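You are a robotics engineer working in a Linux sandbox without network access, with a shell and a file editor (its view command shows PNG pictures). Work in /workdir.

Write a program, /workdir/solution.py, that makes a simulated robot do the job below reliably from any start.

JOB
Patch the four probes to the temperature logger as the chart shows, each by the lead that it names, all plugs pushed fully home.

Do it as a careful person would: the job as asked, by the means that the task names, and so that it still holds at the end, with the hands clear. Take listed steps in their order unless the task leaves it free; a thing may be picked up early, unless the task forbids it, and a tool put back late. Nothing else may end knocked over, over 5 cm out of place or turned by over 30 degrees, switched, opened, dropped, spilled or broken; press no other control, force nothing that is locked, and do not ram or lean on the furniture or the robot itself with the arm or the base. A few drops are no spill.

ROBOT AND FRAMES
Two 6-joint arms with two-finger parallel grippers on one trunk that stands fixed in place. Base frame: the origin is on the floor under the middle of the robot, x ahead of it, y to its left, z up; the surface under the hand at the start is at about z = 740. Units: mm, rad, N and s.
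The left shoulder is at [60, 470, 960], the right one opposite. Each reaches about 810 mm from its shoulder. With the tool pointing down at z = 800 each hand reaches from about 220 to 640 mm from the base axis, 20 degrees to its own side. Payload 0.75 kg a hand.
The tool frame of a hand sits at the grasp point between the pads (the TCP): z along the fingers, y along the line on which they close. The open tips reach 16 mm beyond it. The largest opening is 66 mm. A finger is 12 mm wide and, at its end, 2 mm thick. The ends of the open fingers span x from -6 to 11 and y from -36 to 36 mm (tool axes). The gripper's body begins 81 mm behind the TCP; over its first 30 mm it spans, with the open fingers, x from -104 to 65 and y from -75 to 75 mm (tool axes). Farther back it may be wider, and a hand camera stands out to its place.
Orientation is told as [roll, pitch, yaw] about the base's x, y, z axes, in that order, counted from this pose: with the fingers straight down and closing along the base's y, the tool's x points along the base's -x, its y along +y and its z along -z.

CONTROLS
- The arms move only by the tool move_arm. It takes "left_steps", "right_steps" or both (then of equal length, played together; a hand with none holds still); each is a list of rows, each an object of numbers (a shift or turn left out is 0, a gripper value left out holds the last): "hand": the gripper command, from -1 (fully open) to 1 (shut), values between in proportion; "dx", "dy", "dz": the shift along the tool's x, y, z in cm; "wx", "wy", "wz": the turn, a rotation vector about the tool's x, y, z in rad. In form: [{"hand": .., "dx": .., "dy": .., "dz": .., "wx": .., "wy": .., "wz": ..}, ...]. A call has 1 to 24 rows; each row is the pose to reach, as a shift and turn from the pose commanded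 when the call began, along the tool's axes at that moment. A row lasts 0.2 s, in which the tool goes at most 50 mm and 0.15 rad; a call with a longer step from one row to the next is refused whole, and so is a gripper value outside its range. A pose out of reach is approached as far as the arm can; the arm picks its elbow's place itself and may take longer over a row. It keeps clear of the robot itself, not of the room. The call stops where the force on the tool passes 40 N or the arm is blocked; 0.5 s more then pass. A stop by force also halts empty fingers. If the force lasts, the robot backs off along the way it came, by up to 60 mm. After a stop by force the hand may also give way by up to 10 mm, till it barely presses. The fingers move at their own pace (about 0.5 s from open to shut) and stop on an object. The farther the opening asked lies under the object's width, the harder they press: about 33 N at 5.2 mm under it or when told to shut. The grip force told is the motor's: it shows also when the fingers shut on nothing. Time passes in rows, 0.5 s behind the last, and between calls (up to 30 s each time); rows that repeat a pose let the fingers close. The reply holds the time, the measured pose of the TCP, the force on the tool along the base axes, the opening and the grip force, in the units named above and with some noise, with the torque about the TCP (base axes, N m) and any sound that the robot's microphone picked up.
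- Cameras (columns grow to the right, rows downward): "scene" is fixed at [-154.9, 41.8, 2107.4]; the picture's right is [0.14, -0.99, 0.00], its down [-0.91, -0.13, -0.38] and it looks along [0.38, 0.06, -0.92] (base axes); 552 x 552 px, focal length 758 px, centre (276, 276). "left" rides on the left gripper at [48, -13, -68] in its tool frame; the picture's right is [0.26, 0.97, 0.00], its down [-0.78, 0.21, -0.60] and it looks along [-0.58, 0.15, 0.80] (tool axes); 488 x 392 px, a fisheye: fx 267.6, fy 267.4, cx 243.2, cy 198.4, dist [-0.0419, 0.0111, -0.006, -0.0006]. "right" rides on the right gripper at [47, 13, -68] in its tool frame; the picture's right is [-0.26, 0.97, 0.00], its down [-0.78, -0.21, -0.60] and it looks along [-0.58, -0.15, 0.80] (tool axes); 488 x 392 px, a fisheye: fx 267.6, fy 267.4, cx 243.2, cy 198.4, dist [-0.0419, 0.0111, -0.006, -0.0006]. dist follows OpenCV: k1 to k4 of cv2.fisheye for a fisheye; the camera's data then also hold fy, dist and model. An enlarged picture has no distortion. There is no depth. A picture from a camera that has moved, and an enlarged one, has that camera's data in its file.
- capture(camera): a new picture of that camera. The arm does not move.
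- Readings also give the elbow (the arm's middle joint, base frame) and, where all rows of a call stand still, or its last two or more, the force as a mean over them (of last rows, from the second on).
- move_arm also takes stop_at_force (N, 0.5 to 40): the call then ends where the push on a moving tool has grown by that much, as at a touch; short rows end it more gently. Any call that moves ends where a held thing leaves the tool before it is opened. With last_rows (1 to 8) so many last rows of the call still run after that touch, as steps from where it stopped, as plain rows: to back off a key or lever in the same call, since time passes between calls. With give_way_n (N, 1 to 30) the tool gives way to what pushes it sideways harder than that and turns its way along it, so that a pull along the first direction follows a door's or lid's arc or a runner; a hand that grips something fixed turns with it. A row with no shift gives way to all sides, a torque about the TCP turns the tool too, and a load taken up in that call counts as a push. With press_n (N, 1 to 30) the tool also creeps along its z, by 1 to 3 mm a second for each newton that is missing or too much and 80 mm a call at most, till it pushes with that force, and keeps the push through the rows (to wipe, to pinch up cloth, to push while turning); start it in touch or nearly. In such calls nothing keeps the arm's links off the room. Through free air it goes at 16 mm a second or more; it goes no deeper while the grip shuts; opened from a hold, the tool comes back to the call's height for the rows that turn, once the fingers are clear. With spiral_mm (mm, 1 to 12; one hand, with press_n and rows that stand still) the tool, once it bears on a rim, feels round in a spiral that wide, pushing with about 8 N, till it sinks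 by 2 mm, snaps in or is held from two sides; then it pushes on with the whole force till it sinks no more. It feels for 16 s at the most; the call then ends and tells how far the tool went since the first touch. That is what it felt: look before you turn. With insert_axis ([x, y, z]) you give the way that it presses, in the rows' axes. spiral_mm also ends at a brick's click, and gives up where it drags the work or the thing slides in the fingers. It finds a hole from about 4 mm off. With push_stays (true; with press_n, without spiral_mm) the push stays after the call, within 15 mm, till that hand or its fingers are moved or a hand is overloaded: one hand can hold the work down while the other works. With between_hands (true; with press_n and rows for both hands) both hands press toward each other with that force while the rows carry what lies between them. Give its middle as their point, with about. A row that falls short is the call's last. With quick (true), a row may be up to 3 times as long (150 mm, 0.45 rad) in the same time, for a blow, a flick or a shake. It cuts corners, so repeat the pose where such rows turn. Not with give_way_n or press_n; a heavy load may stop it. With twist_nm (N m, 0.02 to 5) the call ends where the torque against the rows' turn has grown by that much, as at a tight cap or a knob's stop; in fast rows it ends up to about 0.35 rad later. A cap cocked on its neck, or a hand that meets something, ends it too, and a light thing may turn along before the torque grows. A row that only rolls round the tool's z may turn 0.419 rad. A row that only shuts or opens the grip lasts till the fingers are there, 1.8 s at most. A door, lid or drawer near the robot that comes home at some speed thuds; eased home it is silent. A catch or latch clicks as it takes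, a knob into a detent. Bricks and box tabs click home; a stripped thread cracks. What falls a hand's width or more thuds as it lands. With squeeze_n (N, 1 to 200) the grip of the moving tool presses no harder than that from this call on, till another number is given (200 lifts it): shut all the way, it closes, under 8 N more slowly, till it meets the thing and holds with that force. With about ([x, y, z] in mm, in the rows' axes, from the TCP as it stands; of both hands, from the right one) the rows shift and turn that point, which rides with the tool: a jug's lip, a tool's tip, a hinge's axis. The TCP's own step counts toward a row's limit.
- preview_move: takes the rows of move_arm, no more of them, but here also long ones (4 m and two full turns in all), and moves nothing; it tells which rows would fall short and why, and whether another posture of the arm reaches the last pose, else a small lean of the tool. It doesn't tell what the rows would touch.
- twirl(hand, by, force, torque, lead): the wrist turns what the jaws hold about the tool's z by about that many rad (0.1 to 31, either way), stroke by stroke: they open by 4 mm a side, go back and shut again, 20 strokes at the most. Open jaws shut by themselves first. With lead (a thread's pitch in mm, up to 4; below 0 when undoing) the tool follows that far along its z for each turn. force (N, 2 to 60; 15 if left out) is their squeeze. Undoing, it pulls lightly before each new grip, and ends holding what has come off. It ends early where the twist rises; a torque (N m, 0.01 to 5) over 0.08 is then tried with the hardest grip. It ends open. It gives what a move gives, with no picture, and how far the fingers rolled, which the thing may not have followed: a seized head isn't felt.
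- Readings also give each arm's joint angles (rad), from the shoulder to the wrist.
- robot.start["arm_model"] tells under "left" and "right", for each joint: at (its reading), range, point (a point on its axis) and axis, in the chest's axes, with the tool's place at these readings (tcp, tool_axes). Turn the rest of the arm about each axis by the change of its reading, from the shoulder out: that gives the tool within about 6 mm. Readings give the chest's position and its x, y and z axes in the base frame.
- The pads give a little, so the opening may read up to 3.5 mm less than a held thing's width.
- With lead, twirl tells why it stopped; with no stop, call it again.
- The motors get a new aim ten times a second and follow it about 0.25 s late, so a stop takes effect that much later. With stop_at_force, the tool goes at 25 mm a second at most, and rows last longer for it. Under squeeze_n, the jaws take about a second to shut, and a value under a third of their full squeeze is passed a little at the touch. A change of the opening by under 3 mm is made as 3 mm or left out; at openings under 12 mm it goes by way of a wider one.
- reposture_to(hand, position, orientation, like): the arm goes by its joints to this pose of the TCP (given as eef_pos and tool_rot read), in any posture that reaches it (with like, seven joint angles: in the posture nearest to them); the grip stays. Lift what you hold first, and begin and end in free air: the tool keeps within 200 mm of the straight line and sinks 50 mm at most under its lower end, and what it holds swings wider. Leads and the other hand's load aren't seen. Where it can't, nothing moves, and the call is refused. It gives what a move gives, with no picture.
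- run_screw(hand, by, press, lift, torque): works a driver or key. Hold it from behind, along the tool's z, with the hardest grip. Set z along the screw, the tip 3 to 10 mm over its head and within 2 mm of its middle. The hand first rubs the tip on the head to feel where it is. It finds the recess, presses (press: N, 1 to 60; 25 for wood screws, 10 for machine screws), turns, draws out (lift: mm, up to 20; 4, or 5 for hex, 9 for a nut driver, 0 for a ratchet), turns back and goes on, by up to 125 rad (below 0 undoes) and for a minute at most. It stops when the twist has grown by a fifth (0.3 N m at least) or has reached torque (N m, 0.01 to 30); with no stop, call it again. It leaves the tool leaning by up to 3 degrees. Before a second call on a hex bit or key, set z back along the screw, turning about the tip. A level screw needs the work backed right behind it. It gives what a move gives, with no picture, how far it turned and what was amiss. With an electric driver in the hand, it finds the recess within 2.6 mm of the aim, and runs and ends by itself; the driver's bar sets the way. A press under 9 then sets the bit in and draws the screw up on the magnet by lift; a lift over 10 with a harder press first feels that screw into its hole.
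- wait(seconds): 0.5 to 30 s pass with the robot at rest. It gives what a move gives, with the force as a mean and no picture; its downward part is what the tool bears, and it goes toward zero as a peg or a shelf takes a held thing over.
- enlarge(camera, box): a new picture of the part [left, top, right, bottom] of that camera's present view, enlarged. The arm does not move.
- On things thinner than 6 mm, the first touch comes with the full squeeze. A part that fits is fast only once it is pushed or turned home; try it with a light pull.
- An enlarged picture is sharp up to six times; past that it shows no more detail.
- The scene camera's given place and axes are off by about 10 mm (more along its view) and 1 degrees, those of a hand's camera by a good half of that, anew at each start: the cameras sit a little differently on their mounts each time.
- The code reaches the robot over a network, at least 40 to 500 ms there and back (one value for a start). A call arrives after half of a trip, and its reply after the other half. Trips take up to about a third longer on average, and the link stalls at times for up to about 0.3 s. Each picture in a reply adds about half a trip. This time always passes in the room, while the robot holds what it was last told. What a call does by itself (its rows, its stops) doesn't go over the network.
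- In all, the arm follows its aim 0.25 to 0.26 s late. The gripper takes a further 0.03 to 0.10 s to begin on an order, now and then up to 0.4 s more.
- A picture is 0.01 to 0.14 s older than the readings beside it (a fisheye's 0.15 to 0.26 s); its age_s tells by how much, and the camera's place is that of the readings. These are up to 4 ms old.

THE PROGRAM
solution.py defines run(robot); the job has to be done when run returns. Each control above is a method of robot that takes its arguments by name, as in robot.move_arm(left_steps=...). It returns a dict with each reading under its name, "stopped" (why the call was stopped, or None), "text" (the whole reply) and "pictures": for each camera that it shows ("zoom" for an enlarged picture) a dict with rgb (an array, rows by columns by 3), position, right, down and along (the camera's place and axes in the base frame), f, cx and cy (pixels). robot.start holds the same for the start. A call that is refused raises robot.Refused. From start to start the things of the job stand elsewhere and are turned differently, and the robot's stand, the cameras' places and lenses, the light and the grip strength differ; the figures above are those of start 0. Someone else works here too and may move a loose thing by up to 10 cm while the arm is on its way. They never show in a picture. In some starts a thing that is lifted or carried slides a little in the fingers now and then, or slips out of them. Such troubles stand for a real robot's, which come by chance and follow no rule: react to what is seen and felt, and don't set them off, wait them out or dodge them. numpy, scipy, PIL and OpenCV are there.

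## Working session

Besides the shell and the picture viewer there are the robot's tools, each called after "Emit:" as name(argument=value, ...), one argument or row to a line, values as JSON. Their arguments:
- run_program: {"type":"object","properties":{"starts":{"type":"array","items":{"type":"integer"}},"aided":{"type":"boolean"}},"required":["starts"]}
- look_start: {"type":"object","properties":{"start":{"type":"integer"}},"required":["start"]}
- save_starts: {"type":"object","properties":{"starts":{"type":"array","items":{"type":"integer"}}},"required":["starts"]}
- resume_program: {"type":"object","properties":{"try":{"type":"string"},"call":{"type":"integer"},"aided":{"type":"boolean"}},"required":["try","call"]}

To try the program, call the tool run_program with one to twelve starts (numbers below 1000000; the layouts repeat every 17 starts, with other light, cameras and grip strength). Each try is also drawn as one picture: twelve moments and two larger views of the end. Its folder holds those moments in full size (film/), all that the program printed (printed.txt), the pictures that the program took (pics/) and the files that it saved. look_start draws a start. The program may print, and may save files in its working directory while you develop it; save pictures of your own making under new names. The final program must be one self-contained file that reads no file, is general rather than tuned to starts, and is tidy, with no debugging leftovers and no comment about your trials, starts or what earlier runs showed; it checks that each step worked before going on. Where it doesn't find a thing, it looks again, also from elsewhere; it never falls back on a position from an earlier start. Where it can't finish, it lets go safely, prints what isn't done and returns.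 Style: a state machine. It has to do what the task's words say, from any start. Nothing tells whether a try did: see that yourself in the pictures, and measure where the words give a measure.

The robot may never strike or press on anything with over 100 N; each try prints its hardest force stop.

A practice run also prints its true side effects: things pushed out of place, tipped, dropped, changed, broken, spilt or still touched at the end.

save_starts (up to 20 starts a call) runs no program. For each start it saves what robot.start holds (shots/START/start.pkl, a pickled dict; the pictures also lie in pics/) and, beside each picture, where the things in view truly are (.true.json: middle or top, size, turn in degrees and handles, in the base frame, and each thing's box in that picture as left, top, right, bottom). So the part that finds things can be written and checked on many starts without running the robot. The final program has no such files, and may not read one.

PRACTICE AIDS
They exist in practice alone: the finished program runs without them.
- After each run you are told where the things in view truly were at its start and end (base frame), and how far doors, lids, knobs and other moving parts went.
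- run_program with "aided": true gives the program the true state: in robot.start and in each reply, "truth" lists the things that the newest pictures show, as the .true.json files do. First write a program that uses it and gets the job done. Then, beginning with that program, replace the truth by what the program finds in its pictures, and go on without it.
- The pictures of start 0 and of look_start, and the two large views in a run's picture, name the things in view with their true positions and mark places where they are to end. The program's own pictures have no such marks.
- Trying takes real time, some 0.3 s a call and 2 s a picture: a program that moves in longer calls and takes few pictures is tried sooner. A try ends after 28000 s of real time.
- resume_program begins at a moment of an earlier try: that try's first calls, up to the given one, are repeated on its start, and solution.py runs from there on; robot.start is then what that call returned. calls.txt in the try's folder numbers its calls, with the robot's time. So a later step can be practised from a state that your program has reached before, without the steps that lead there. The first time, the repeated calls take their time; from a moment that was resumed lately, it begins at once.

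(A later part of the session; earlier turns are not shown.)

```bash
cd /workdir && cat src/z_run.py
```

```text
# --------------------------------------------------------------------------- the job

OPEN = FULL_GAP
HOLDING = (10.0, 15.8)      # the openings that the fingers read round one plug
HANDS_APART = 260.0
MOST_SETBACKS = 8           # for one plug


class State(Enum):
    CALIBRATE = auto()
    FIND_BOXES = auto()
    READ_CHART = auto()
    MEASURE_SOCKETS = auto()
    SURVEY = auto()
    PICK = auto()
    LIFT = auto()
    BRING = auto()
    ALIGN = auto()
    PUSH = auto()
    RELEASE = auto()
    LAY_DOWN = auto()
    RECOVER = auto()
    INSPECT = auto()
    FINISH = auto()
    DONE = auto()


class End:
    """One end of a lead, and the socket that it is meant for."""

    def __init__(self, colour, pale, index):
        self.colour, self.pale, self.index, self.side = colour, pale, index, 1 if pale else -1
        self.arm = self.box = None          # the arm that reaches the socket, and the box's pose as it reads it
        self.sightings = {}                 # by arm, where the plug was last seen lying
        self.holder = self.held = None      # the arm that has the plug, and the plug's pose in its tool
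        self.roll = 0.0                     # how far the plug is rolled about its pin to go in
        self.failed_grips, self.setbacks = [], 0
        self.home = False

    def __str__(self):
        return f"the {self.colour} plug for socket {self.index + 1} of the {'probe box' if self.pale else 'logger'}"

    @property
    def socket(self):
        return self.box @ frame(socket_place(self.index))

    @property
    def plug(self):
        return self.holder.pose @ self.held

    @property
    def place(self):
        """Roughly where the plug is, if that is known."""
        if self.holder:
            return self.plug[:3, 3]
        if self.home:
            return apply(self.socket, -PLUG_HALF[0] * X)
        return next((pose[:3, 3] for pose in self.sightings.values()), None)


class Job:
    """Each state is a method that returns the next state, or raises Setback."""

    def __init__(self, robot):
        self.robot = robot
        self.left, self.right = self.arms = Arm(robot, "left"), Arm(robot, "right")
        self.labels, self.maps = {}, {}
        self.ends = []                      # all eight
        self.picks = []                     # the (end, arm) still to be gripped for the lead in hand
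        self.end = None                     # the one being worked on
        self.setbacks = self.surveys = 0

    def run(self):
        state = State.CALIBRATE
        while state is not State.DONE:
            log(state.name, self.end)
            try:
                state = getattr(self, state.name.lower())()
            except (Setback, self.robot.Refused, np.linalg.LinAlgError) as trouble:
                log("SETBACK", trouble)
                state = self.after_setback(state, trouble)

    def after_setback(self, state, trouble):
        print(f"{state.name.lower()}: {trouble}")
        self.setbacks += 1
        if state is State.FINISH:
            return State.DONE
        if state.value < State.SURVEY.value:
            return state if self.setbacks < 4 else State.FINISH
        if self.end:
            self.end.setbacks += 1
        return State.RECOVER if self.setbacks < 40 else State.FINISH

    def other(self, arm):
        return self.right if arm is self.left else self.left

    def mate(self, end):
        return next(mate for mate in self.ends if mate.colour == end.colour and mate is not end)

    def in_hand(self):
        return [end for end in self.ends if end.holder]

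    def perch(self, arm, variant=0):
        """Where an arm waits, high over its half of the table, which its camera then overlooks."""
        x, y = arm.boxes[arm.side > 0].pose[:2, 3] if arm.boxes else (500, 70 + arm.side * 150)
        forward, outward = ((0, 0), (70, -90), (40, 110), (-30, -60))[variant % 4]
        return lookout(arm, np.array([max(x - 255 + forward, 185), y + arm.side * (100 + outward), 1130]), 0.12)

    # ---- getting to know the bench

    def calibrate(self):
        """Find out how each camera sits on its hand, by the look of the fingers."""
        go({arm: [self.perch(arm, self.setbacks)] for arm in self.arms}, gap=50)
        for arm in self.arms:
            view = arm.look(apply(arm.pose, finger_outline(arm.gap)[:, 0]), 10)
            fit = fit_fingers(view)
            log("fingers", fit.found.mean())
            if fit.found.mean() < 0.7:
                raise Setback(f"the {arm.name} camera does not show the fingers clearly")
            arm.fix = inv(arm.mount) @ inv(fit.pose) @ view.pose
            note("fix", (arm.name, arm.fix))
        return State.FIND_BOXES

    def locate_box(self, arm, pale, guesses):
        """Look for a box at each guess in turn. Returns it and a close view of its face, or None twice."""
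        for x, y in guesses:
            for _ in range(2):
                arm.go(lookout(arm, np.array([x - 160, y, 1000]), 0.55), gap=OPEN)
                rough = find_socket_row(arm.look(grid([x - 70, x + 70], [y - 200, y + 200], [780]), 15), pale)
                view = arm.look(apply(rough, grid([0], [-112, 112], [-12, 38])))
                fit = fit_sockets(view, rough, pale, [0.05] * 3 + [15] * 3, 2.5)
                met = fit.found.sum() / len(socket_outline(0, pale))
                log("box", arm.name, pale, fit.pose[:3, 3], met)
                if met > 3.3:
                    return Box(fit.pose, pale), view
                if met < 1.5:
                    break
                x, y = fit.pose[:2, 3]
        return None, None

    def find_boxes(self):
        for arm in self.arms:
            pale, middle = arm.side > 0, 80 + arm.side * 160
            box, view = self.locate_box(arm, pale, [(510, middle + shift) for shift in (0, 150, -150)])
            if box is None:
                raise Setback(f"the {'probe box' if pale else 'logger'} is not to be seen")
            arm.boxes[pale] = box
            self.labels[pale] = [label_shape(view, box.socket(index)) for index in range(4)]
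            arm.go(self.perch(arm, 2))
        for arm in self.arms:
            known = self.other(arm).boxes[arm.side < 0]
            arm.boxes[known.pale] = self.locate_box(arm, known.pale, [known.pose[:2, 3]])[0] or known
            arm.go(self.perch(arm, 2))
        return State.READ_CHART

    def read_chart(self):
        middle = np.mean([box.pose[:3, 3] for box in self.left.boxes.values()], 0)
        for arm, aside, tilt in product(self.arms, (70, -40, 170), (1.1, 1.25)):
            arm.go(lookout(arm, np.array([middle[0] - 140, middle[1] + arm.side * aside, 1090]), tilt))
            view = arm.look(grid([middle[0] + 230], middle[1] + np.array([-330, 380]), [800, 1020]))
            rows = find_chart_rows(view)
            if rows:
                corners = on_chart(rows[1], (-1.2, 1.7), (-0.8, 3.6)).reshape(-1, 2)
                view = arm.look(view.eye + 500 * view.rays(corners))
            patches = read_chart(view, [self.labels[True], self.labels[False]])
            arm.go(self.perch(arm, 2))
            if patches:
                print("chart:", ", ".join(f"probe {a + 1} - {name} - CH {b + 1}" for name, (a, b) in patches.items()))
                self.ends = [End(colour, pale, index) for colour, sockets in patches.items()
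                             for pale, index in zip((True, False), sockets)]
                return State.MEASURE_SOCKETS
        raise Setback("the chart cannot be read")

    def measure_sockets(self):
        """Give each socket an arm that reaches it, and let that arm see it from where it will work."""
        nominal = inv(grip_pose())
        for end in self.ends:
            rolls = {arm: insertion_roll(arm, arm.boxes[end.pale].socket(end.index), nominal) for arm in self.arms}
            able = [arm for arm in self.arms if rolls[arm] is not None]
            if not able:
                raise Setback(f"no arm reaches the socket of {end}")
            end.arm = min(able, key=lambda arm: abs(rolls[arm]) + 0.58 * (arm.side != end.side))
            end.roll, end.box = rolls[end.arm], end.arm.boxes[end.pale].pose
        for arm in self.arms:
            for end in sorted((end for end in self.ends if end.arm is arm), key=lambda end: -end.socket[1, 3]):
                arm.go(raised(before(end.socket, 40, end.roll), 15) @ grip_pose(), gap=OPEN)
                view = arm.look(apply(end.socket, grid([0], [-PITCH, PITCH], [0])), 22)
                steps = np.arange(-15, 15.1, 1.0)
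                _, rough = best_shift(view, 100 * np.log(view.rgb + 30), socket_outline(end.index, end.pale), end.box,
                                      grid([-5, 0, 5], steps, steps), 0.8 * pixel_scale(view, end.socket[:3, 3]))
                near = [index for index in range(4) if abs(index - end.index) < 2]
                fit = fit_sockets(view, rough, end.pale, [0.03] * 3 + [8] * 3, 2, near)
                log("socket", end, arm.name, end.roll, (fit.pose - end.box)[:3, 3], np.degrees(rotvec(fit.pose)), fit.found.mean(), len(fit.found))
                if fit.found.mean() < 0.7:
                    raise Setback(f"the socket of {end} is not to be seen")
                end.box = fit.pose
            arm.go(self.perch(arm))
        return State.SURVEY

    # ---- taking up a lead

    def map_table(self, arms, variant):
        """Look at the table from above and note where each loose plug lies."""
        go({arm: [self.perch(arm, variant)] for arm in arms}, gap=OPEN)
        for arm in arms:
            face, y = arm.boxes[arm.side > 0].pose[0, 3], arm.pose[1, 3]
            views = [arm.look(grid([face - 310, face + 40], [y + a, y + b], [TABLE_Z])) for a, b in ((-280, 15), (-15, 280))]
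            self.maps[arm] = TableMap(views, (face - 370, y - 340), (face + 140, y + 340), arm.table + 7, arm.boxes.values())
            self.maps[arm].eye = views[0].eye
        for colour in COLOURS:
            lead = [end for end in self.ends if end.colour == colour]
            loose = [end for end in lead if not end.home and not end.holder]
            found = []
            for score, arm, pose in sorted(((plug.score, arm, plug.pose) for arm in arms
                                            for plug in self.maps[arm].plugs(colour)), key=lambda seen: -seen[0]):
                sight = unit(pose[:3, 3] - self.maps[arm].eye)
                if any(norm(np.cross(sight, end.place - pose[:3, 3])) < 40 for end in lead if end not in loose):
                    continue
                same = [seen for seen in found if any(gap_between(pose, other)[0] < 50 for other in seen.values())]
                if same:
                    same[0].setdefault(arm, pose)
                else:
                    found.append({arm: pose})
            found = sorted(found[:len(loose)], key=lambda seen: -next(iter(seen.values()))[1, 3])
            if len(found) == 1 and len(loose) == 2:
                found = found + [{}] if next(iter(found[0].values()))[1, 0] > 0 else [{}] + found
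            for end, seen in zip(loose, found + [{}, {}]):
                end.sightings = seen

    def clutter(self, table_map, colour):
        return table_map.points(np.any([mask for name, mask in table_map.masks.items() if name != colour], 0))

    def grip_for(self, end, arm):
        plug = end.sightings.get(arm, next(iter(end.sightings.values()), None))
        return None if plug is None else plan_grip(arm, plug, end.side)

    def survey(self):
        """Choose the next lead, and the hands that take its plugs."""
        self.end = None
        open_ends = [end for end in self.ends if not end.home and end.setbacks < MOST_SETBACKS]
        if not open_ends:
            return State.INSPECT
        colours = sorted({end.colour for end in open_ends})
        for variant in range(4):
            self.map_table(self.arms, variant)
            log("seen", [(end.colour[0], end.side, end.place.round() if end.sightings else None) for end in open_ends])
            for colour in sorted(colours, key=lambda colour: self.rank(colour, colours)):
                lead = [end for end in open_ends if end.colour == colour]
                if variant < 2 and not all(end.sightings for end in lead):
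                    break
                self.picks = []
                for end in lead:
                    first = end.arm if len(lead) == 1 else self.arms[end.side < 0]
                    free = [arm for arm in (first, self.other(first)) if arm not in [pick[1] for pick in self.picks]]
                    self.picks += [(end, arm) for arm in free if self.grip_for(end, arm)][:1]
                if self.picks:
                    return State.PICK
        for end in open_ends:
            end.setbacks += MOST_SETBACKS // 2
        raise Setback("no loose plug is to be seen within reach")

    def rank(self, colour, colours):
        """A lead that is half done comes first, then one that lies on top, then the one nearest the boxes."""
        lead = [end for end in self.ends if end.colour == colour]
        above = sum(any(chart.lies_over(other, colour) for chart in self.maps.values()) for other in colours if other != colour)
        back = max([end.place[0] for end in lead if end.sightings], default=0)
        return sum(end.setbacks for end in lead) // 3, not any(end.home for end in lead), above, -back

    def see_lying(self, arm, end, plug, span, depth):
        view = arm.look(plug[:3, 3], 26 + 2 * span)
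        fit = fit_lying_plug(view, end.colour, plug, span, depth)
        share = colour_share(view, end.colour, fit.pose)
        log("lying", fit.pose[:3, 3], np.degrees(Rotation.from_matrix(fit.pose[:3, :3]).as_euler("xyz")), fit.found.mean(), share)
        if fit.found.mean() < 0.35 or share < 0.4:
            raise Setback(f"{end} is no longer where it was")
        return fit.pose

    def hover(self, arm, tool, gap):
        """Come down from above to a place back along the fingers from a grip."""
        pose = first_easy(arm, (backed(tool, back) for back in (HOVER, 0.75 * HOVER, 50)))
        route = [first_easy(arm, (raised(pose, up) for up in (70, 35, 0))), pose]
        if gap_between(arm.aim, pose)[1] < 0.6 and gap_between(arm.aim, pose)[0] < 100:
            route = [pose]
        elif arm.aim[2, 3] < route[0][2, 3]:
            route = [first_easy(arm, (raised(arm.aim, up) for up in (70, 35, 0)))] + route
        arm.go(*route, gap=gap)

    def pick(self):
        end, arm = self.picks[0]
        self.end = end
        grip = self.grip_for(end, arm)
        if grip is None:
            raise Setback(f"{end} is out of sight or reach")
        plug = end.sightings.get(arm, next(iter(end.sightings.values())))
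        self.hover(arm, levelled(plug) @ grip.tool, OPEN)
        view = arm.look(plug[:3, 3], 65)
        around = TableMap([view], plug[:2, 3] - 110, plug[:2, 3] + 110, plug[2, 3], arm.boxes.values(), 6)
        seen = around.plugs(end.colour)
        if not seen:
            raise Setback(f"{end} is no longer where it was")
        plug = min(seen, key=lambda sighting: gap_between(sighting.pose, plug)[0]).pose
        plug = self.see_lying(arm, end, plug, 5, 14)
        around = TableMap([view], plug[:2, 3] - 45, plug[:2, 3] + 45, plug[2, 3] - 4, arm.boxes.values())
        grip = plan_grip(arm, plug, end.side, self.clutter(around, end.colour), end.failed_grips)
        if grip is None:
            raise Setback(f"{end} is out of reach")
        log("grip", apply(grip.tool, TIP_Z * Z), Rotation.from_matrix(grip.tool[:3, :3] @ DOWN).as_euler("ZXY") * 57.3, grip.gap, grip.cost, arm.clearance(plug[None, :3, 3]))
        if gap_between(arm.aim, levelled(plug) @ grip.tool)[1] > 0.35:
            self.hover(arm, levelled(plug) @ grip.tool, OPEN)
            plug = self.see_lying(arm, end, plug, 14, 8)
        arm.go(backed(levelled(plug) @ grip.tool, 42), gap=grip.gap + 8)
        plug = self.see_lying(arm, end, plug, 9, 5)
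        arm.set_gap(grip.gap)
        arm.creep(backed(levelled(plug) @ grip.tool, 17), TIP_Z * Z)
        plug = self.see_lying(arm, end, plug, 3, 2)
        tool = levelled(plug) @ grip.tool
        end.failed_grips.append(tool)
        for _ in range(2):
            arm.creep(tool, TIP_Z * Z)
            log("at", apply(inv(tool) @ arm.pose, TIP_Z * Z) - TIP_Z * Z, arm.force)
            if norm(apply(arm.pose, TIP_Z * Z) - apply(tool, TIP_Z * Z)) < 1.3:
                break
        held = inv(arm.pose) @ plug
        arm.set_gap(0)
        log("gap", arm.gap)
        if not HOLDING[0] < arm.gap < HOLDING[1]:
            raise Setback(f"the fingers did not close on {end} alone")
        end.holder, end.held = arm, between_pads(held)
        end.failed_grips.pop()
        self.picks.pop(0)
        if grip.flipped:
            self.picks = []
            return State.LAY_DOWN
        return State.PICK if self.picks else State.LIFT

    def lift(self):
        """Raise the held plugs clear of the other leads and the boxes, giving their cord a little slack."""
        routes = {}
        for end in self.in_hand():
            arm = end.holder
            if end.plug[2, 3] > arm.table + 30:
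                continue
            slack = frame(-6 * end.plug[:3, 0])
            away = frame(-X * max(75 - arm.clearance(end.plug[None, :3, 3]), 0))
            first = first_easy(arm, (shift @ backed(arm.aim, back) for shift in (slack, np.eye(4)) for back in (25, 12)))
            upper = [away @ slack @ raised(first, up) for up in (45, 25)]
            routes[arm] = [first, first_easy(arm, upper + [first])]
        if routes:
            go(routes, step=15)
        return State.BRING

    # ---- putting a plug in

    def see_held(self, end, loose, view=None):
        """Find the plug in the fingers anew."""
        arm = end.holder
        if arm.gap < HOLDING[0]:
            raise Setback(f"{end} has slipped out")
        view = view or arm.look(end.plug[:3, 3], 30)
        fit = fit_held_plug(view, end.colour, end.held, loose)
        if not loose and gap_between(fit.pose, view.tool @ end.held)[0] > 1:
            fit = fit_held_plug(view, end.colour, end.held, True)
        share = colour_share(view, end.colour, fit.pose)
        log("held", apply(inv(view.tool) @ fit.pose, [0, 0, 0]), grip_figures(inv(view.tool) @ fit.pose) * [1, 1, 57.3], fit.found.mean(), share)
        if fit.found.mean() < 0.3 or share < 0.5:
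            return False
        end.held = inv(view.tool) @ fit.pose
        return True

    def ready(self, end):
        """Whether a plug lies so in the hand that this hand can put it in; sets the roll for that."""
        if end.holder is not end.arm or end.setbacks >= MOST_SETBACKS or not well_held(end.held):
            return False
        roll = insertion_roll(end.arm, end.socket, end.held)
        end.roll = end.roll if roll is None else roll
        return roll is not None

    def bring(self):
        """Carry one plug to above its socket, while the other hand holds the other end nearby."""
        held = self.in_hand()
        if not held:
            return State.SURVEY
        ready = [end for end in held if self.see_held(end, True) and self.ready(end)]
        self.end = end = (ready or held)[0]
        if not ready:
            return State.LAY_DOWN
        routes = {end.arm: [raised(before(end.socket, 25, end.roll), 45) @ inv(end.held)]}
        for mate in held:
            if mate is not end:
                shift = max(HANDS_APART - mate.side * (mate.socket - end.socket)[1, 3], 0) * mate.side * Y
                poses = (frame(shift + 40 * Z) @ before(mate.socket, standoff, roll) @ inv(mate.held)
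                         for standoff in (60, 100, 140, 180, 220) for roll in (0, mate.roll))
                routes[mate.holder] = [first_easy(mate.holder, poses)]
        go(routes, step=22)
        return State.ALIGN

    def see_socket(self, end, loose):
        """Find the held plug and its socket in one picture. Returns the pin's tip in the socket's frame."""
        arm = end.arm
        view = arm.look([end.socket[:3, 3], apply(end.plug, -PIN_TIP)], 16)
        if not self.see_held(end, loose, view):
            raise Setback(f"{end} is not to be made out in the fingers")
        fit = fit_ring_past_plug(view, end.box, end.pale, end.index, view.tool @ end.held, 5 if loose else 2)
        moved = (fit.pose - end.box)[:3, 3]
        if fit.found.sum() >= 14 and fit.found.mean() > 0.5:
            end.box = fit.pose
        log("ring", moved, fit.found.mean(), len(fit.found), "tip", apply(inv(end.socket) @ end.plug, PIN_TIP), np.degrees(rotvec(inv(before(end.socket, 0, end.roll)) @ end.plug)), "F", arm.force)
        return apply(inv(end.socket) @ end.plug, PIN_TIP)

    def align(self):
        """Bring the pin square before the hole, looking after each step."""
        end, arm = self.end, self.end.arm
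        if not self.see_held(end, True) or not self.ready(end):
            return State.LAY_DOWN
        arm.go(before(end.socket, 17, end.roll) @ inv(end.held), step=15)
        self.see_socket(end, True)
        for standoff in (9, 4, 3, 3, 3, 3, 3):
            if not self.ready(end):
                return State.LAY_DOWN
            arm.creep(before(end.socket, standoff, end.roll) @ inv(end.held), apply(end.held, PIN_TIP))
            tip = self.see_socket(end, False)
            if tip[0] > -5.5 and norm(tip[1:]) < 0.9:
                break
        if norm(tip[1:]) > 2:
            raise Setback(f"{end} does not line up with its socket")
        return State.PUSH

    def push(self):
        """Push along the pin, harder and harder, till the plug snaps home."""
        end, arm = self.end, self.end.arm
        axis, point = end.socket[:3, 0], apply(end.held, PIN_TIP)
        tip = apply(inv(end.socket) @ end.plug, PIN_TIP)
        start, rest = arm.pose, arm.angles(arm.aim) - arm.lag - arm.angles(arm.pose)
        centred = frame(-end.socket[:3, 1:3] @ tip[1:]) @ start
        snapped, depth = False, tip[0]

        def press(reach, force):
            wanted = arm.angles(frame((reach - tip[0]) * axis) @ centred)
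            travel = wanted - arm.angles(frame(-3 * axis + (reach - tip[0]) * axis) @ centred)
            lead = 0.8 * DEAD_BAND * np.clip(travel / 0.002, -1, 1) * (force > 0)
            reply = arm.shift_aim(wanted + rest + lead + arm.yielding(force * axis, point) - arm.angles(arm.aim), 4)
            log("press", reach, force, apply(inv(end.socket) @ end.plug, PIN_TIP), arm.force, reply.get("heard"), reply["stopped"])
            return reply, apply(inv(end.socket) @ end.plug, PIN_TIP)[0]

        for force in (1, 3, 6, 10, 14, 18, 22, 26, 30):
            reply, depth = press(min(max(depth, 0) + 3, PIN_LENGTH), force)
            snapped = "snap" in str(reply.get("heard"))
            if snapped or reply["stopped"] or (force >= 10 and depth < 2.5):
                break
        if reply["stopped"]:
            depth = apply(inv(end.socket) @ end.plug, PIN_TIP)[0]
        else:
            press(depth, 0)
        depth = self.see_socket(end, False)[0]
        if snapped and depth > PIN_LENGTH - 2 or depth > PIN_LENGTH - 0.6:
            return State.RELEASE
        raise Setback(f"{end} did not go home")

    def release(self):
        end, arm = self.end, self.end.arm
        end.home, end.holder, end.sightings = True, None, {}
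        arm.set_gap(28)
        arm.go(first_easy(arm, (backed(arm.aim, back) for back in (45, 30))), step=15)
        log("seated", self.seated_depth(end))
        self.withdraw(arm)
        self.end = None
        return State.BRING

    def seated_depth(self, end):
        """How deep a plug's pin is in its socket, seen with the hand above it; None if it is not there."""
        view = end.arm.look(apply(end.socket, -16 * X), 36)
        plug = before(end.socket, -PIN_LENGTH, end.roll)
        box = fit_ring_past_plug(view, end.box, end.pale, end.index, plug, 6).pose
        socket = box @ frame(socket_place(end.index))
        plug = before(socket, -PIN_LENGTH, end.roll)
        rough = [plug], np.outer(np.arange(-9, 1.1, 0.75), socket[:3, 0])
        fit = fit_plug(view, end.colour, plug, [0.15, 0.02, 0.02, 5, 0.2, 0.2], 1.5, rough)
        log("seat fit", fit.found.mean(), (box - end.box)[:3, 3])
        if fit.found.mean() < 0.3 or colour_share(view, end.colour, fit.pose) < 0.4:
            return None
        return apply(inv(socket) @ fit.pose, PIN_TIP)[0]

    def withdraw(self, arm):
        """Take an empty hand up and away."""
        ups = [frame([-back, 0, up]) @ arm.aim for up in (70, 40, 0) for back in (20, 50, 0)]
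        arm.go(next((pose for pose in ups if arm.ease(pose) > 0.02), arm.aim), self.perch(arm))

    # ---- when things go otherwise

    def lay_down(self):
        """Put a plug on a free spot of the table, to be gripped anew."""
        end, arm = self.end, self.end.holder
        clutter = np.concatenate([self.clutter(chart, end.colour) for chart in self.maps.values()])
        anchor = self.mate(end).place
        anchor = end.place - 450 * end.side * Y if anchor is None else anchor
        tool = free_spot(arm, end.held, end.side, end.arm, anchor, clutter) @ inv(end.held)
        route = [raised(tool, 45), raised(tool, 12)]
        if end.plug[2, 3] < arm.table + 30:
            route.insert(0, first_easy(arm, (backed(arm.aim, back) for back in (35, 20, 0))))
        arm.go(*route, step=18)
        arm.go(raised(tool, -2), step=5)
        log("laid", end.plug[:3, 3], arm.force)
        end.setbacks += 1
        self.let_go(arm)
        self.end = None
        return State.LIFT

    def let_go(self, arm):
        for end in self.in_hand():
            if end.holder is arm:
                end.holder, end.sightings = None, {arm: end.plug}
        arm.set_gap(max(arm.gap, 27))
        arm.go(next((pose for pose in (backed(arm.aim, 40), raised(arm.aim, 30)) if arm.ease(pose) > 0.02), arm.aim), step=15)
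        self.withdraw(arm)

    def recover(self):
        """Take stock of what the hands still hold, and go on from there."""
        end, self.end = self.end, None
        for arm in self.arms:
            held = [held for held in self.in_hand() if held.holder is arm]
            if not held or arm.gap < HOLDING[0]:
                if arm.aim[2, 3] < 1000:
                    self.let_go(arm)
            elif held[0].arm is arm and apply(inv(held[0].socket) @ held[0].plug, PIN_TIP)[0] > -8 and held[0] is end:
                arm.go(frame(-24 * end.socket[:3, 0]) @ arm.aim, step=5)
        if self.picks and self.in_hand() and self.picks[0][0].setbacks % 3:
            self.map_table([self.picks[0][1]], self.picks[0][0].setbacks - 1)
            return State.PICK
        self.picks = []
        return State.LIFT

    def inspect(self):
        """Look at every plug once more."""
        for arm in self.arms:
            for end in sorted((end for end in self.ends if end.home and end.arm is arm), key=lambda end: -end.socket[1, 3]):
                tool = backed(before(end.socket, -PIN_LENGTH, end.roll) @ grip_pose(), 45)
                self.hover(arm, backed(tool, -HOVER), OPEN)
                depth = self.seated_depth(end)
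                log("inspect", end, depth)
            self.withdraw(arm)
        return State.FINISH

    def finish(self):
        undone = [str(end) for end in self.ends if not end.home] if self.ends else ["all four leads"]
        print("not done: " + "; ".join(undone) if undone else "all eight plugs are home")
        for arm in self.arms:
            if arm.aim[2, 3] < 1000:
                self.let_go(arm)
        return State.DONE


def run(robot):
    Job(robot).run()
```

```bash
cd /workdir && cat src/e_vision.py src/f_chart.py; cat dev/core.py dev/build.py dev/logger.py dev/mont.py
```

```text
# --------------------------------------------------------------------------- finding things in pictures

def in_sight(view, points, margin=1.0):
    """Which points lie in a hand camera's picture and are not hidden by its fingers."""
    to_tool = inv(view.tool)
    hidden = behind_fingers(apply(to_tool, points), apply(to_tool, view.eye), view.gap, margin)
    return view.holds(view.project(points)) & ~hidden


def pixel_scale(view, point):
    """Pixels to a millimetre at a point."""
    return view.focal[0] / max((point - view.eye) @ view.pose[:3, 2], 1.0)


def table_tint(view, boxes):
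    """Gains for red, green and blue that turn the table in a picture middle grey; None if it hardly shows."""
    height, width = view.rgb.shape[:2]
    pixels = grid(np.arange(6, width, 12), np.arange(6, height, 12))
    rays = view.rays(pixels)
    points = view.eye + rays * (TABLE_Z - view.eye[2]) / np.minimum(rays[:, 2:], -1e-3)
    bare = in_sight(view, points, 3) & (points[:, 0] > 230) & (points[:, 0] < 600) & (np.abs(points[:, 1] - 30) < 550)
    for box in boxes:
        bare &= ~box.hides(points, view.eye)
    if bare.sum() < 80:
        return None
    colours = sample(view.rgb, pixels[bare]) + 1
    return 150 / np.median(colours[colours.sum(1) >= np.percentile(colours.sum(1), 40)], 0)


def fit_fingers(view):
    """Where the fingers truly are, as seen by a camera that sits a little off on its mount."""
    image, outline = 100 * np.log(smooth(view.rgb, 0.7) + 30), finger_outline(view.gap)
    steps = np.arange(-13.5, 13.6, 1.5)
    _, start = best_shift(view, image, outline, view.tool, grid(steps, steps, steps) @ view.tool[:3, :3].T, 5)
    return fit_outline(view, image, lambda pose: outline, view.tool, view.pose, [0.007] * 3 + [6] * 3,
                       (12, 8, 5, 3, 2, 1.5), start)


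def find_socket_row(view, pale):
    """A first guess at a box's pose: four rings in a row, at the sockets' height."""
    cell = 1.5
    xs, ys = np.arange(340, 680, cell), np.arange(-450, 600, cell)
    centres = grid(xs, ys, [TABLE_Z + SOCKET_Z])
    shown = view.holds(view.project(centres), 8)
    pixels = view.project(centres[shown])
    left, up = (view.project(centres[shown] + axis) - pixels for axis in (Y, Z))
    image = np.log(smooth(view.rgb.mean(-1), 0.8) + 20)

    def circle(radius):
        spots = [pixels + radius * (np.cos(a) * left + np.sin(a) * up) for a in np.arange(8) * np.pi / 4]
        return np.array([map_coordinates(image, spot.T[::-1], order=1, mode="nearest") for spot in spots])

    hole, bright, rim = circle(0.8).mean(0), circle(6.3), circle(9.9)
    likeness = np.zeros(len(centres), np.float32)
    likeness[shown] = np.maximum(np.sort(bright, 0)[1] - hole, 0) * np.maximum(np.median(bright - rim, 0), 0)
    likeness[shown] *= (np.median(circle(14), 0) > np.log(20 + 66)) == pale
    likeness = cv2.dilate(likeness.reshape(len(xs), len(ys)), np.ones((3, 3))) ** 0.25
    best = -1.0, None
    for yaw, scale in grid(np.radians(np.arange(-30, 30.1, 1.5)), np.arange(0.92, 1.09, 0.02)):
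        steps = [np.rint(scale * apply(turn(yaw * Z), socket_place(k))[:2] / cell).astype(int) for k in range(4)]
        total = sum(np.roll(likeness, -step, (0, 1)) for step in steps)
        if total.max() > best[0]:
            middle = view.eye + (centres[total.argmax()] - view.eye) / scale
            best = total.max(), frame(middle) @ turn(yaw * Z)
    return best[1]


def fit_sockets(view, guess, pale, spread, reach, indices=range(4)):
    """Refine a box's pose by its rings."""
    outline = np.concatenate([socket_outline(index, pale) for index in indices])
    image = 100 * np.log(smooth(view.rgb, 0.8) + 30)
    pivot = guess @ frame(np.mean([socket_place(index) for index in indices], 0))
    reaches = np.r_[np.geomspace(max(reach * pixel_scale(view, pivot[:3, 3]), 2), 1.5, 5), 1.5]
    return fit_outline(view, image, lambda pose: outline[in_sight(view, apply(pose, outline[:, 0]))],
                       guess, pivot, spread, reaches)


def fit_ring_past_plug(view, box, pale, index, plug, span):
    """Shift a box, by up to span (mm) across the line of sight, by what shows of one ring past a plug."""
    outline, image = socket_outline(index, pale), 100 * np.log(smooth(view.rgb, 0.8) + 30)
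    centre, eye = apply(box, socket_place(index)), apply(inv(plug), view.eye)

    def outline_at(pose):
        points = apply(pose, outline[:, 0])
        local = apply(inv(plug), points)
        covered = behind_plug(local, eye, 0.4) | behind_rod(local, eye, (15, 25.4), (2.9, 2.9))
        return outline[in_sight(view, points, 0.5) & ~covered]

    sight, scale, start = unit(centre - view.eye), pixel_scale(view, centre), None
    across = unit(np.cross(Z, sight))
    axes = np.stack([across, np.cross(sight, across), sight], 1)
    if len(outline_at(box)) >= 8:
        steps = np.arange(-span, span + 0.1, 0.5)
        start = best_shift(view, image, outline_at(box), box, grid(steps, steps, [0]) @ axes.T, 0.5 * scale)[1]
    return fit_outline(view, image, outline_at, box, frame(centre, axes), [1e-3] * 3 + [span, span, 0.3],
                       (4, 3, 2, 2), start)


def shown_outline(view, colour, pose):
    outline = plug_outline(apply(inv(pose), view.eye), colour)
    return outline[in_sight(view, apply(pose, outline[:, 0]), -0.5)]


def fit_plug(view, colour, guess, spread, reach, rough=None):
    """Refine a plug's pose; reach (mm) is how far its edges may lie from where they are expected.

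    rough holds poses and shifts in the base frame, the best of which is taken to begin with.
    """
    image, scale, start = 16 * np.sqrt(smooth(view.rgb, 0.9) + 8), pixel_scale(view, guess[:3, 3]), None
    if rough:
        tries = [(shown_outline(view, colour, pose)[::2], pose) for pose in rough[0]]
        tries = [best_shift(view, image, outline, pose, rough[1], scale) for outline, pose in tries if len(outline)]
        start = max(tries, key=lambda tried: tried[0], default=(0, None))[1]
    reaches = np.r_[np.geomspace(max(reach * scale, 3), 2, 6), 2]
    return fit_outline(view, image, lambda pose: shown_outline(view, colour, pose), guess, guess, spread, reaches, start)


def fit_lying_plug(view, colour, guess, span, depth):
    """A plug that is within span (mm) of a guess in the picture and within depth along the line of sight."""
    sight = unit(guess[:3, 3] - view.eye)
    across = unit(np.cross(sight, guess[:3, 0]))
    steps = np.arange(-span, span + 0.1, 1.25)
    shifts = grid(steps, steps, [-depth, 0, depth]) @ np.array([across, np.cross(sight, across), sight])
    poses = [guess @ turn(yaw * Z) for yaw in (-0.16, -0.08, 0, 0.08, 0.16)]
    return fit_plug(view, colour, guess, [0.06, 0.06, 0.3] + [10] * 3, 2, (poses, shifts))


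def fit_held_plug(view, colour, held, loose):
    """A plug between the pads; if loose, it may have slid or turned there since it was last seen."""
    guess = view.tool @ held
    if not loose:
        return fit_plug(view, colour, guess, [0.03, 0.08, 0.02, 2, 0.6, 2], 1.5)
    shifts = grid(np.arange(-11, 11.1, 1.1), [0], np.arange(-6.6, 6.7, 1.1)) @ guess[:3, :3].T
    poses = [guess @ turn(pitch * Y) for pitch in np.arange(-0.48, 0.49, 0.08)]
    return fit_plug(view, colour, guess, [0.05, 0.3, 0.04, 6, 1, 6], 1.5, (poses, shifts))


def colour_share(view, colour, pose):
    """How much of a plug's top, where it is in sight, has its lead's colour."""
    points = apply(pose, grid(np.arange(-13, 14, 2), np.arange(-4, 5, 2), [PLUG_HALF[2]]))
    points = points[in_sight(view, points)]
    if len(points) < 15:
        return 0.0
    return colour_masks(sample(view.rgb, view.project(points))[None])[colour].mean()


def disc(radius):
    return cv2.getStructuringElement(cv2.MORPH_ELLIPSE, (2 * radius + 1,) * 2)


def colour_masks(rgb):
    """For each lead's colour, where a white-balanced picture shows it."""
    rgb = smooth(rgb, 0.6)
    chroma = rgb[..., 0] - rgb[..., 1] + 1j * (rgb[..., 1] - rgb[..., 2])
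    vivid = np.abs(chroma) / np.minimum(12 + 0.18 * rgb.max(-1), 30)
    return {name: (vivid > look.vivid) & (np.abs(np.angle(chroma * np.exp(-1j * np.radians(look.hue)))) < 0.45)
            for name, look in COLOURS.items()}


Sighting = namedtuple("Sighting", "pose score")


class TableMap:
    """Pictures laid flat on the table, a millimetre to a cell: rows run along x, columns along y."""

    def __init__(self, views, low, high, height, boxes, border=18):
        self.corner = np.array([*low, height], float)
        xs, ys = np.arange(low[0], high[0]), np.arange(low[1], high[1])
        points = grid(xs, ys, [height])
        rgb = np.full((len(points), 3), 150, np.float32)
        covered = np.zeros(len(points), np.uint8)
        for view in views:
            pixels = view.project(points)
            seen = view.holds(pixels)
            covered |= seen
            for box in boxes:
                seen &= ~box.hides(points, view.eye, -12)
            blur = 0.3 * pixel_scale(view, points[len(points) // 2 + len(ys) // 2])
            rgb[seen] = sample(smooth(view.rgb, blur), pixels[seen])
        self.rgb = rgb.reshape(len(xs), len(ys), 3)
        self.masks = colour_masks(self.rgb)
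        self.inland = cv2.erode(covered.reshape(len(xs), len(ys)), disc(border), borderValue=0) > 0

    def points(self, mask):
        return self.corner + np.pad(np.argwhere(mask), ((0, 0), (0, 1)))

    def plugs(self, colour):
        """What looks like plugs of a colour, the best first."""
        mask = cv2.morphologyEx(self.masks[colour].astype(np.float32), cv2.MORPH_CLOSE, disc(5))
        dark = np.clip((90 - self.rgb.max(-1)) / 40, 0, 1)
        solid = cv2.blur(mask, (13, 13)) > 0.7
        count, labels = cv2.connectedComponents(cv2.dilate(solid.astype(np.uint8), np.ones((9, 9))))
        sightings = []
        for label in range(1, count):
            cells = np.argwhere(labels == label)
            if len(cells) > 2500 or not self.inland[tuple(cells.mean(0).astype(int))]:
                continue
            low = np.maximum(cells.min(0) - 48, 0)
            window = tuple(slice(a, b) for a, b in zip(low, cells.max(0) + 49))
            best = 0.0, None
            for yaw in np.arange(0, 2 * np.pi, np.pi / 24):
                shape, boot = plug_stencils(yaw)
                scores = cv2.filter2D(mask[window], -1, shape) + cv2.filter2D(dark[window], -1, boot)
                scores *= labels[window] == label
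                if scores.max() > best[0]:
                    cell = low + np.unravel_index(scores.argmax(), scores.shape)
                    best = scores.max(), frame(self.corner + [*cell, 0]) @ turn(yaw * Z)
            if best[0] > 0.6:
                sightings.append(Sighting(best[1], best[0]))
        return sorted(sightings, key=lambda sighting: -sighting.score)

    def lies_over(self, upper, lower):
        """Whether one colour's cord cuts another's in two, and so crosses over it."""
        def pieces(mask):
            _, _, stats, _ = cv2.connectedComponentsWithStats(mask.astype(np.uint8))
            return np.sum(stats[1:, cv2.CC_STAT_AREA] > 40)

        under = cv2.dilate(self.masks[lower].astype(np.uint8), np.ones((2, 2)))
        over = cv2.dilate(self.masks[upper].astype(np.uint8), np.ones((5, 5)))
        bridge = over & cv2.dilate(under, np.ones((31, 31)))
        _, labels = cv2.connectedComponents(under | bridge)
        return any(pieces(under & (labels == label)) > 1 for label in np.unique(labels[under > 0]))


def plug_stencils(yaw):
    """Weights for a lead's colour and for black round a plug that points along yaw."""
    cells = np.arange(-46, 47)
    x, y = apply(turn(-yaw * Z), grid(cells, cells, [0]))[:, :2].T

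    def patch(back, front, inner, outer):
        inside = (x >= back) & (x <= front) & (np.abs(y) >= inner) & (np.abs(y) <= outer)
        return (inside / inside.sum()).reshape(len(cells), -1).astype(np.float32)

    shape = (patch(-14.5, 14.5, 0, 2.5) / 4 + patch(-14.5, 14.5, 3.5, 6.5) * 3 / 4 - 0.6 * patch(-15, 15, 11, 15) - 0.3 * patch(18, 24, 0, 7)
             - 0.3 * patch(-24, -18, 0, 7) + 0.5 * (patch(-44, -27, 0, 7) - patch(27, 44, 0, 7)))
    return shape, 0.15 * (patch(-24, -17, 0, 3) - patch(17, 24, 0, 3))
# --------------------------------------------------------------------------- reading the chart

def word_shape(rgb):
    """The lettering in an upright patch, cut to its bounds and scaled to a common size."""
    grey = smooth(rgb.mean(-1), 0.7)
    light_ink = np.mean(grey) > np.median(grey)
    ink = cv2.morphologyEx(grey, cv2.MORPH_TOPHAT if light_ink else cv2.MORPH_BLACKHAT, disc(len(grey) // 5))
    ink = np.clip(ink / max(np.percentile(ink, 97), 1e-3), 0, 1)
    rows = np.flatnonzero(np.mean(ink > 0.5, 1) > 0.3 * np.mean(ink > 0.5, 1).max())
    if len(rows) < 4:
        return np.zeros(16 * 72)
    runs = np.split(rows, np.flatnonzero(np.diff(rows) > 3) + 1)
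    rows = max(runs, key=len)
    ink = ink[rows[0]:rows[-1] + 1]
    columns = np.flatnonzero(np.mean(ink > 0.5, 0) > 0.08)
    shape = smooth(cv2.resize(ink[:, columns[0]:columns[-1] + 1], (72, 16), interpolation=cv2.INTER_AREA), 1.2)
    return unit(shape.ravel() - shape.mean())


def label_shape(view, socket):
    """The lettering above a socket."""
    spots = grid([0], np.arange(27, -27, -0.3), np.arange(36, 16, -0.3)).reshape(180, -1, 3).swapaxes(0, 1)
    return word_shape(sample(view.rgb, view.project(apply(socket, spots))))


def find_chart_rows(view):
    """The colours of the chart's bars from the top down, and the map from (along a bar, row) to pixels."""
    paper = view.rgb.reshape(-1, 3)
    paper = np.median(paper[paper.sum(1) >= np.percentile(paper.sum(1), 85)], 0)
    ahead = view.eye + 500 * view.rays(np.array(view.rgb.shape[1::-1]) / 2)
    up, right = view.project([ahead + Z, ahead - Y]) - view.project(ahead)
    candidates = []
    for colour, mask in colour_masks(view.rgb * (190 / paper)).items():
        count, labels, stats, _ = cv2.connectedComponentsWithStats(mask.astype(np.uint8))
        bars = []
        for label in sorted(range(1, count), key=lambda k: -stats[k, cv2.CC_STAT_AREA])[:5]:
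            pixels = np.argwhere(labels == label)[:, ::-1].astype(float)
            if len(pixels) > 60:
                axis = np.linalg.eigh(np.cov(pixels.T))[1][:, 1]
                along = (pixels - pixels.mean(0)) @ axis * np.sign(axis @ right)
                ends = np.outer([along.min(), along.max()], axis * np.sign(axis @ right))
                bars.append((colour, pixels.mean(0) + ends))
        candidates.append(bars)
    lattice, best = grid(range(4), (0, 1))[:, ::-1].astype(np.float32), (0.03, None)
    for bars in product(*candidates):
        bars = sorted(bars, key=lambda bar: -bar[1].mean(0) @ up)
        ends = np.concatenate([bar[1] for bar in bars]).astype(np.float32)
        warp = cv2.findHomography(lattice, ends)[0]
        if warp is not None:
            miss = np.abs(cv2.perspectiveTransform(lattice[None], warp)[0] - ends).max() / norm(ends[1] - ends[0])
            if miss < best[0]:
                best = miss, ([bar[0] for bar in bars], warp)
    return best[1]


def on_chart(warp, alongs, rows):
    spots = np.stack(np.meshgrid(alongs, rows), -1).astype(np.float32)
    return cv2.perspectiveTransform(spots, warp)


def read_chart(view, labels):
    """For each colour, its socket on the probe box and on the logger; None where that is not plain.

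    labels holds the shapes of the four labels of each box, the probe box's first.
    """
    rows = find_chart_rows(view)
    if rows is None:
        return None
    colours, warp = rows
    columns = []
    for shapes, alongs in zip(labels, (np.arange(-1.09, -0.04, 0.005), np.arange(1.02, 1.58, 0.005))):
        words = [word_shape(sample(view.rgb, on_chart(warp, alongs, row + np.arange(-0.5, 0.3, 0.015))))
                 for row in range(4)]
        likeness = np.array(words) @ np.transpose(shapes)
        ranking = sorted(permutations(range(4)), key=lambda order: -likeness[range(4), order].sum())
        best, second = (likeness[range(4), order] for order in ranking[:2])
        if np.sort(best)[1] < 0.75 or best.sum() - second.sum() < 0.05:
            return None
        columns.append(ranking[0])
    return dict(zip(colours, zip(*columns)))
import glob, sys, os, pickle
sys.path.insert(0,'/workdir/dev')
for _f in ['/workdir/src/_head.py']+sorted(glob.glob('/workdir/src/[a-y]_*.py')):
    exec(compile(open(_f).read(),_f,'exec'))
from logger import load, rgb
from mont import mont
np.set_printoptions(precision=3,suppress=True,linewidth=170)
def read_pose(r,h): return frame(r[h+'_eef_pos'], Rotation.from_euler('xyz', r[h+'_tool_rot']).as_matrix() @ np.diag([-1.,1,-1]))
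def draw(view, pose, outline, found=None, im=None, k=1):
    if im is None: im=cv2.resize(view.rgb[:,:,::-1].clip(0,255).astype(np.uint8),None,fx=k,fy=k,interpolation=cv2.INTER_CUBIC)
    px=view.project(apply(pose,outline[:,0]))
    for i,q in enumerate(px):
        if abs(q).max()<5000: cv2.circle(im,tuple((((q+0.5)*k-0.5)*16).astype(int)),10,(0,255,0) if found is None or found[i] else (255,0,255),-1,cv2.LINE_AA,4)
    return im
class Fake:
    def __init__(s,start): s.start=start
def arms_of(start): r=Fake(start); return Arm(r,'left'),Arm(r,'right')
def shot(k): return pickle.load(open(f'/workdir/shots/{k}/start.pkl','rb'))
def views(run,balance=True):
    """zoom views of a run, with the noted camera fixes"""
    log=load(run); arms={a.name:a for a in arms_of(log[0][3])}; out=[]
    for n,name,tag,d in log:
        if name=='note' and tag=='fix':
            arms[d[0]].fix=d[1]
            if len(d)>3: arms[d[0]].balance=d[3]
    for n,name,kw,r in log:
        if name=='enlarge' and kw['camera'] in arms:
            a=arms[kw['camera']]; v=View(r['pictures']['zoom'],a.fix); v.tool=v.pose@inv(a.mount@a.fix); v.gap=r['state'][a.name+'_finger_gap']; v.n=n; v.arm=a; v.state=r['state']
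            if balance: v.rgb=v.rgb*a.balance.astype(np.float32)
            out.append(v)
    return out
import glob, sys
# build.py [extra.py]: solution.py = src parts (+ experiment); with "final" the logger is left out
parts=['/workdir/src/_head.py']+sorted(glob.glob('/workdir/src/[a-y]_*.py'))
text='\n\n'.join(open(f).read() for f in parts)
if len(sys.argv)>1 and sys.argv[1]!='final': text+='\n\n'+open(sys.argv[1]).read()
else: text+='\n\n'+open('/workdir/src/z_run.py').read()
import re
if sys.argv[1:]==['final']:
    text=re.sub(r'^ *(log|note)\(.*\n','',text,flags=re.M)
else:
    text+='''

import sys; sys.path.insert(0,'/workdir/dev')
from logger import Logged
np.set_printoptions(precision=3,suppress=True,linewidth=170)
_run=run
_out=open('debug.txt','w')
def log(*a): print(f'[{_rb.n}]',*[round(float(x),2) if isinstance(x,(float,np.floating)) else x.round(1) if isinstance(x,np.ndarray) else x for x in a],file=_out,flush=True)
def note(tag,data): _rb.note(tag,data)
def run(robot):
    global _rb
    _rb=Logged(robot); _run(_rb)
'''
open('/workdir/solution.py','w').write(text)
compile(text,'solution.py','exec')
import pickle, cv2, numpy as np, glob
class Logged:
    """dev-only wrapper: records every call and reply"""
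    def __init__(self, robot):
        self._r = robot; self.Refused = robot.Refused; self.start = robot.start
        self.f = open('log.pkl', 'wb'); self.n = 0; self._dump('start', {}, robot.start)
    def _dump(self, name, kw, r):
        r = dict(r); r['pictures'] = {c: {k: v for k, v in p.items() if k != 'rgb'} for c, p in r.get('pictures', {}).items()}
        pickle.dump((self.n, name, kw, r), self.f); self.f.flush()
    def note(self, tag, data):
        pickle.dump((self.n, 'note', tag, data), self.f); self.f.flush()
    def __getattr__(self, name):
        fn = getattr(self._r, name)
        def call(**kw):
            r = fn(**kw); self.n += 1; self._dump(name, kw, r); return r
        return call
def load(run, images=True):
    """entries (n, name, kw, reply); pictures get 'file' (and 'rgb'); picture replies get the last readings under 'state'"""
    if not run.startswith('/') and not run.startswith('runs'): run = glob.glob(f'/workdir/runs/{run}_*')[0]
    out = []
    with open(f'{run}/log.pkl', 'rb') as f:
        while True:
            try: out.append(pickle.load(f))
            except (EOFError, pickle.UnpicklingError): break
    files = sorted(glob.glob(f'{run}/pics/*.png'), key=lambda s: int(s.split('/')[-1].split('_')[0]))
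    state = None
    for n, name, kw, r in out:
        if name == 'note': continue
        if 'left_eef_pos' in r: state = r
        else: r['state'] = state
        for c, p in r['pictures'].items():
            k = next((i for i, f in enumerate(files) if f.endswith(f'_{c}.png')), None)
            if k is None: continue
            p['file'] = files.pop(k)
            if images: p['rgb'] = cv2.imread(p['file'])[:, :, ::-1].copy()
    return out
def rgb(p):
    if 'rgb' not in p: return dict(p, rgb=cv2.imread(p['file'])[:, :, ::-1].copy())
    return p
import sys, cv2, numpy as np
def mont(files, out, cols=3, scale=1.0, label=True):
    ims=[]
    for f in files:
        im=cv2.imread(f) if isinstance(f,str) else f.copy()
        if scale!=1: im=cv2.resize(im,None,fx=scale,fy=scale,interpolation=cv2.INTER_CUBIC if scale>1 else cv2.INTER_AREA)
        if label and isinstance(f,str): cv2.putText(im,f.split('/')[-1][:-4],(3,14),0,0.5,(255,0,255),1)
        ims.append(im)
    H=max(i.shape[0] for i in ims); W=max(i.shape[1] for i in ims)
    rows=(len(ims)+cols-1)//cols
    M=np.zeros((rows*H,min(cols,len(ims))*W,3),np.uint8)
    for k,im in enumerate(ims):
        M[k//cols*H:k//cols*H+im.shape[0],k%cols*W:k%cols*W+im.shape[1]]=im
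    cv2.imwrite(out,M)
if __name__=='__main__':
    mont(sys.argv[3:], '/workdir/v.png', int(sys.argv[1]), float(sys.argv[2]))
```

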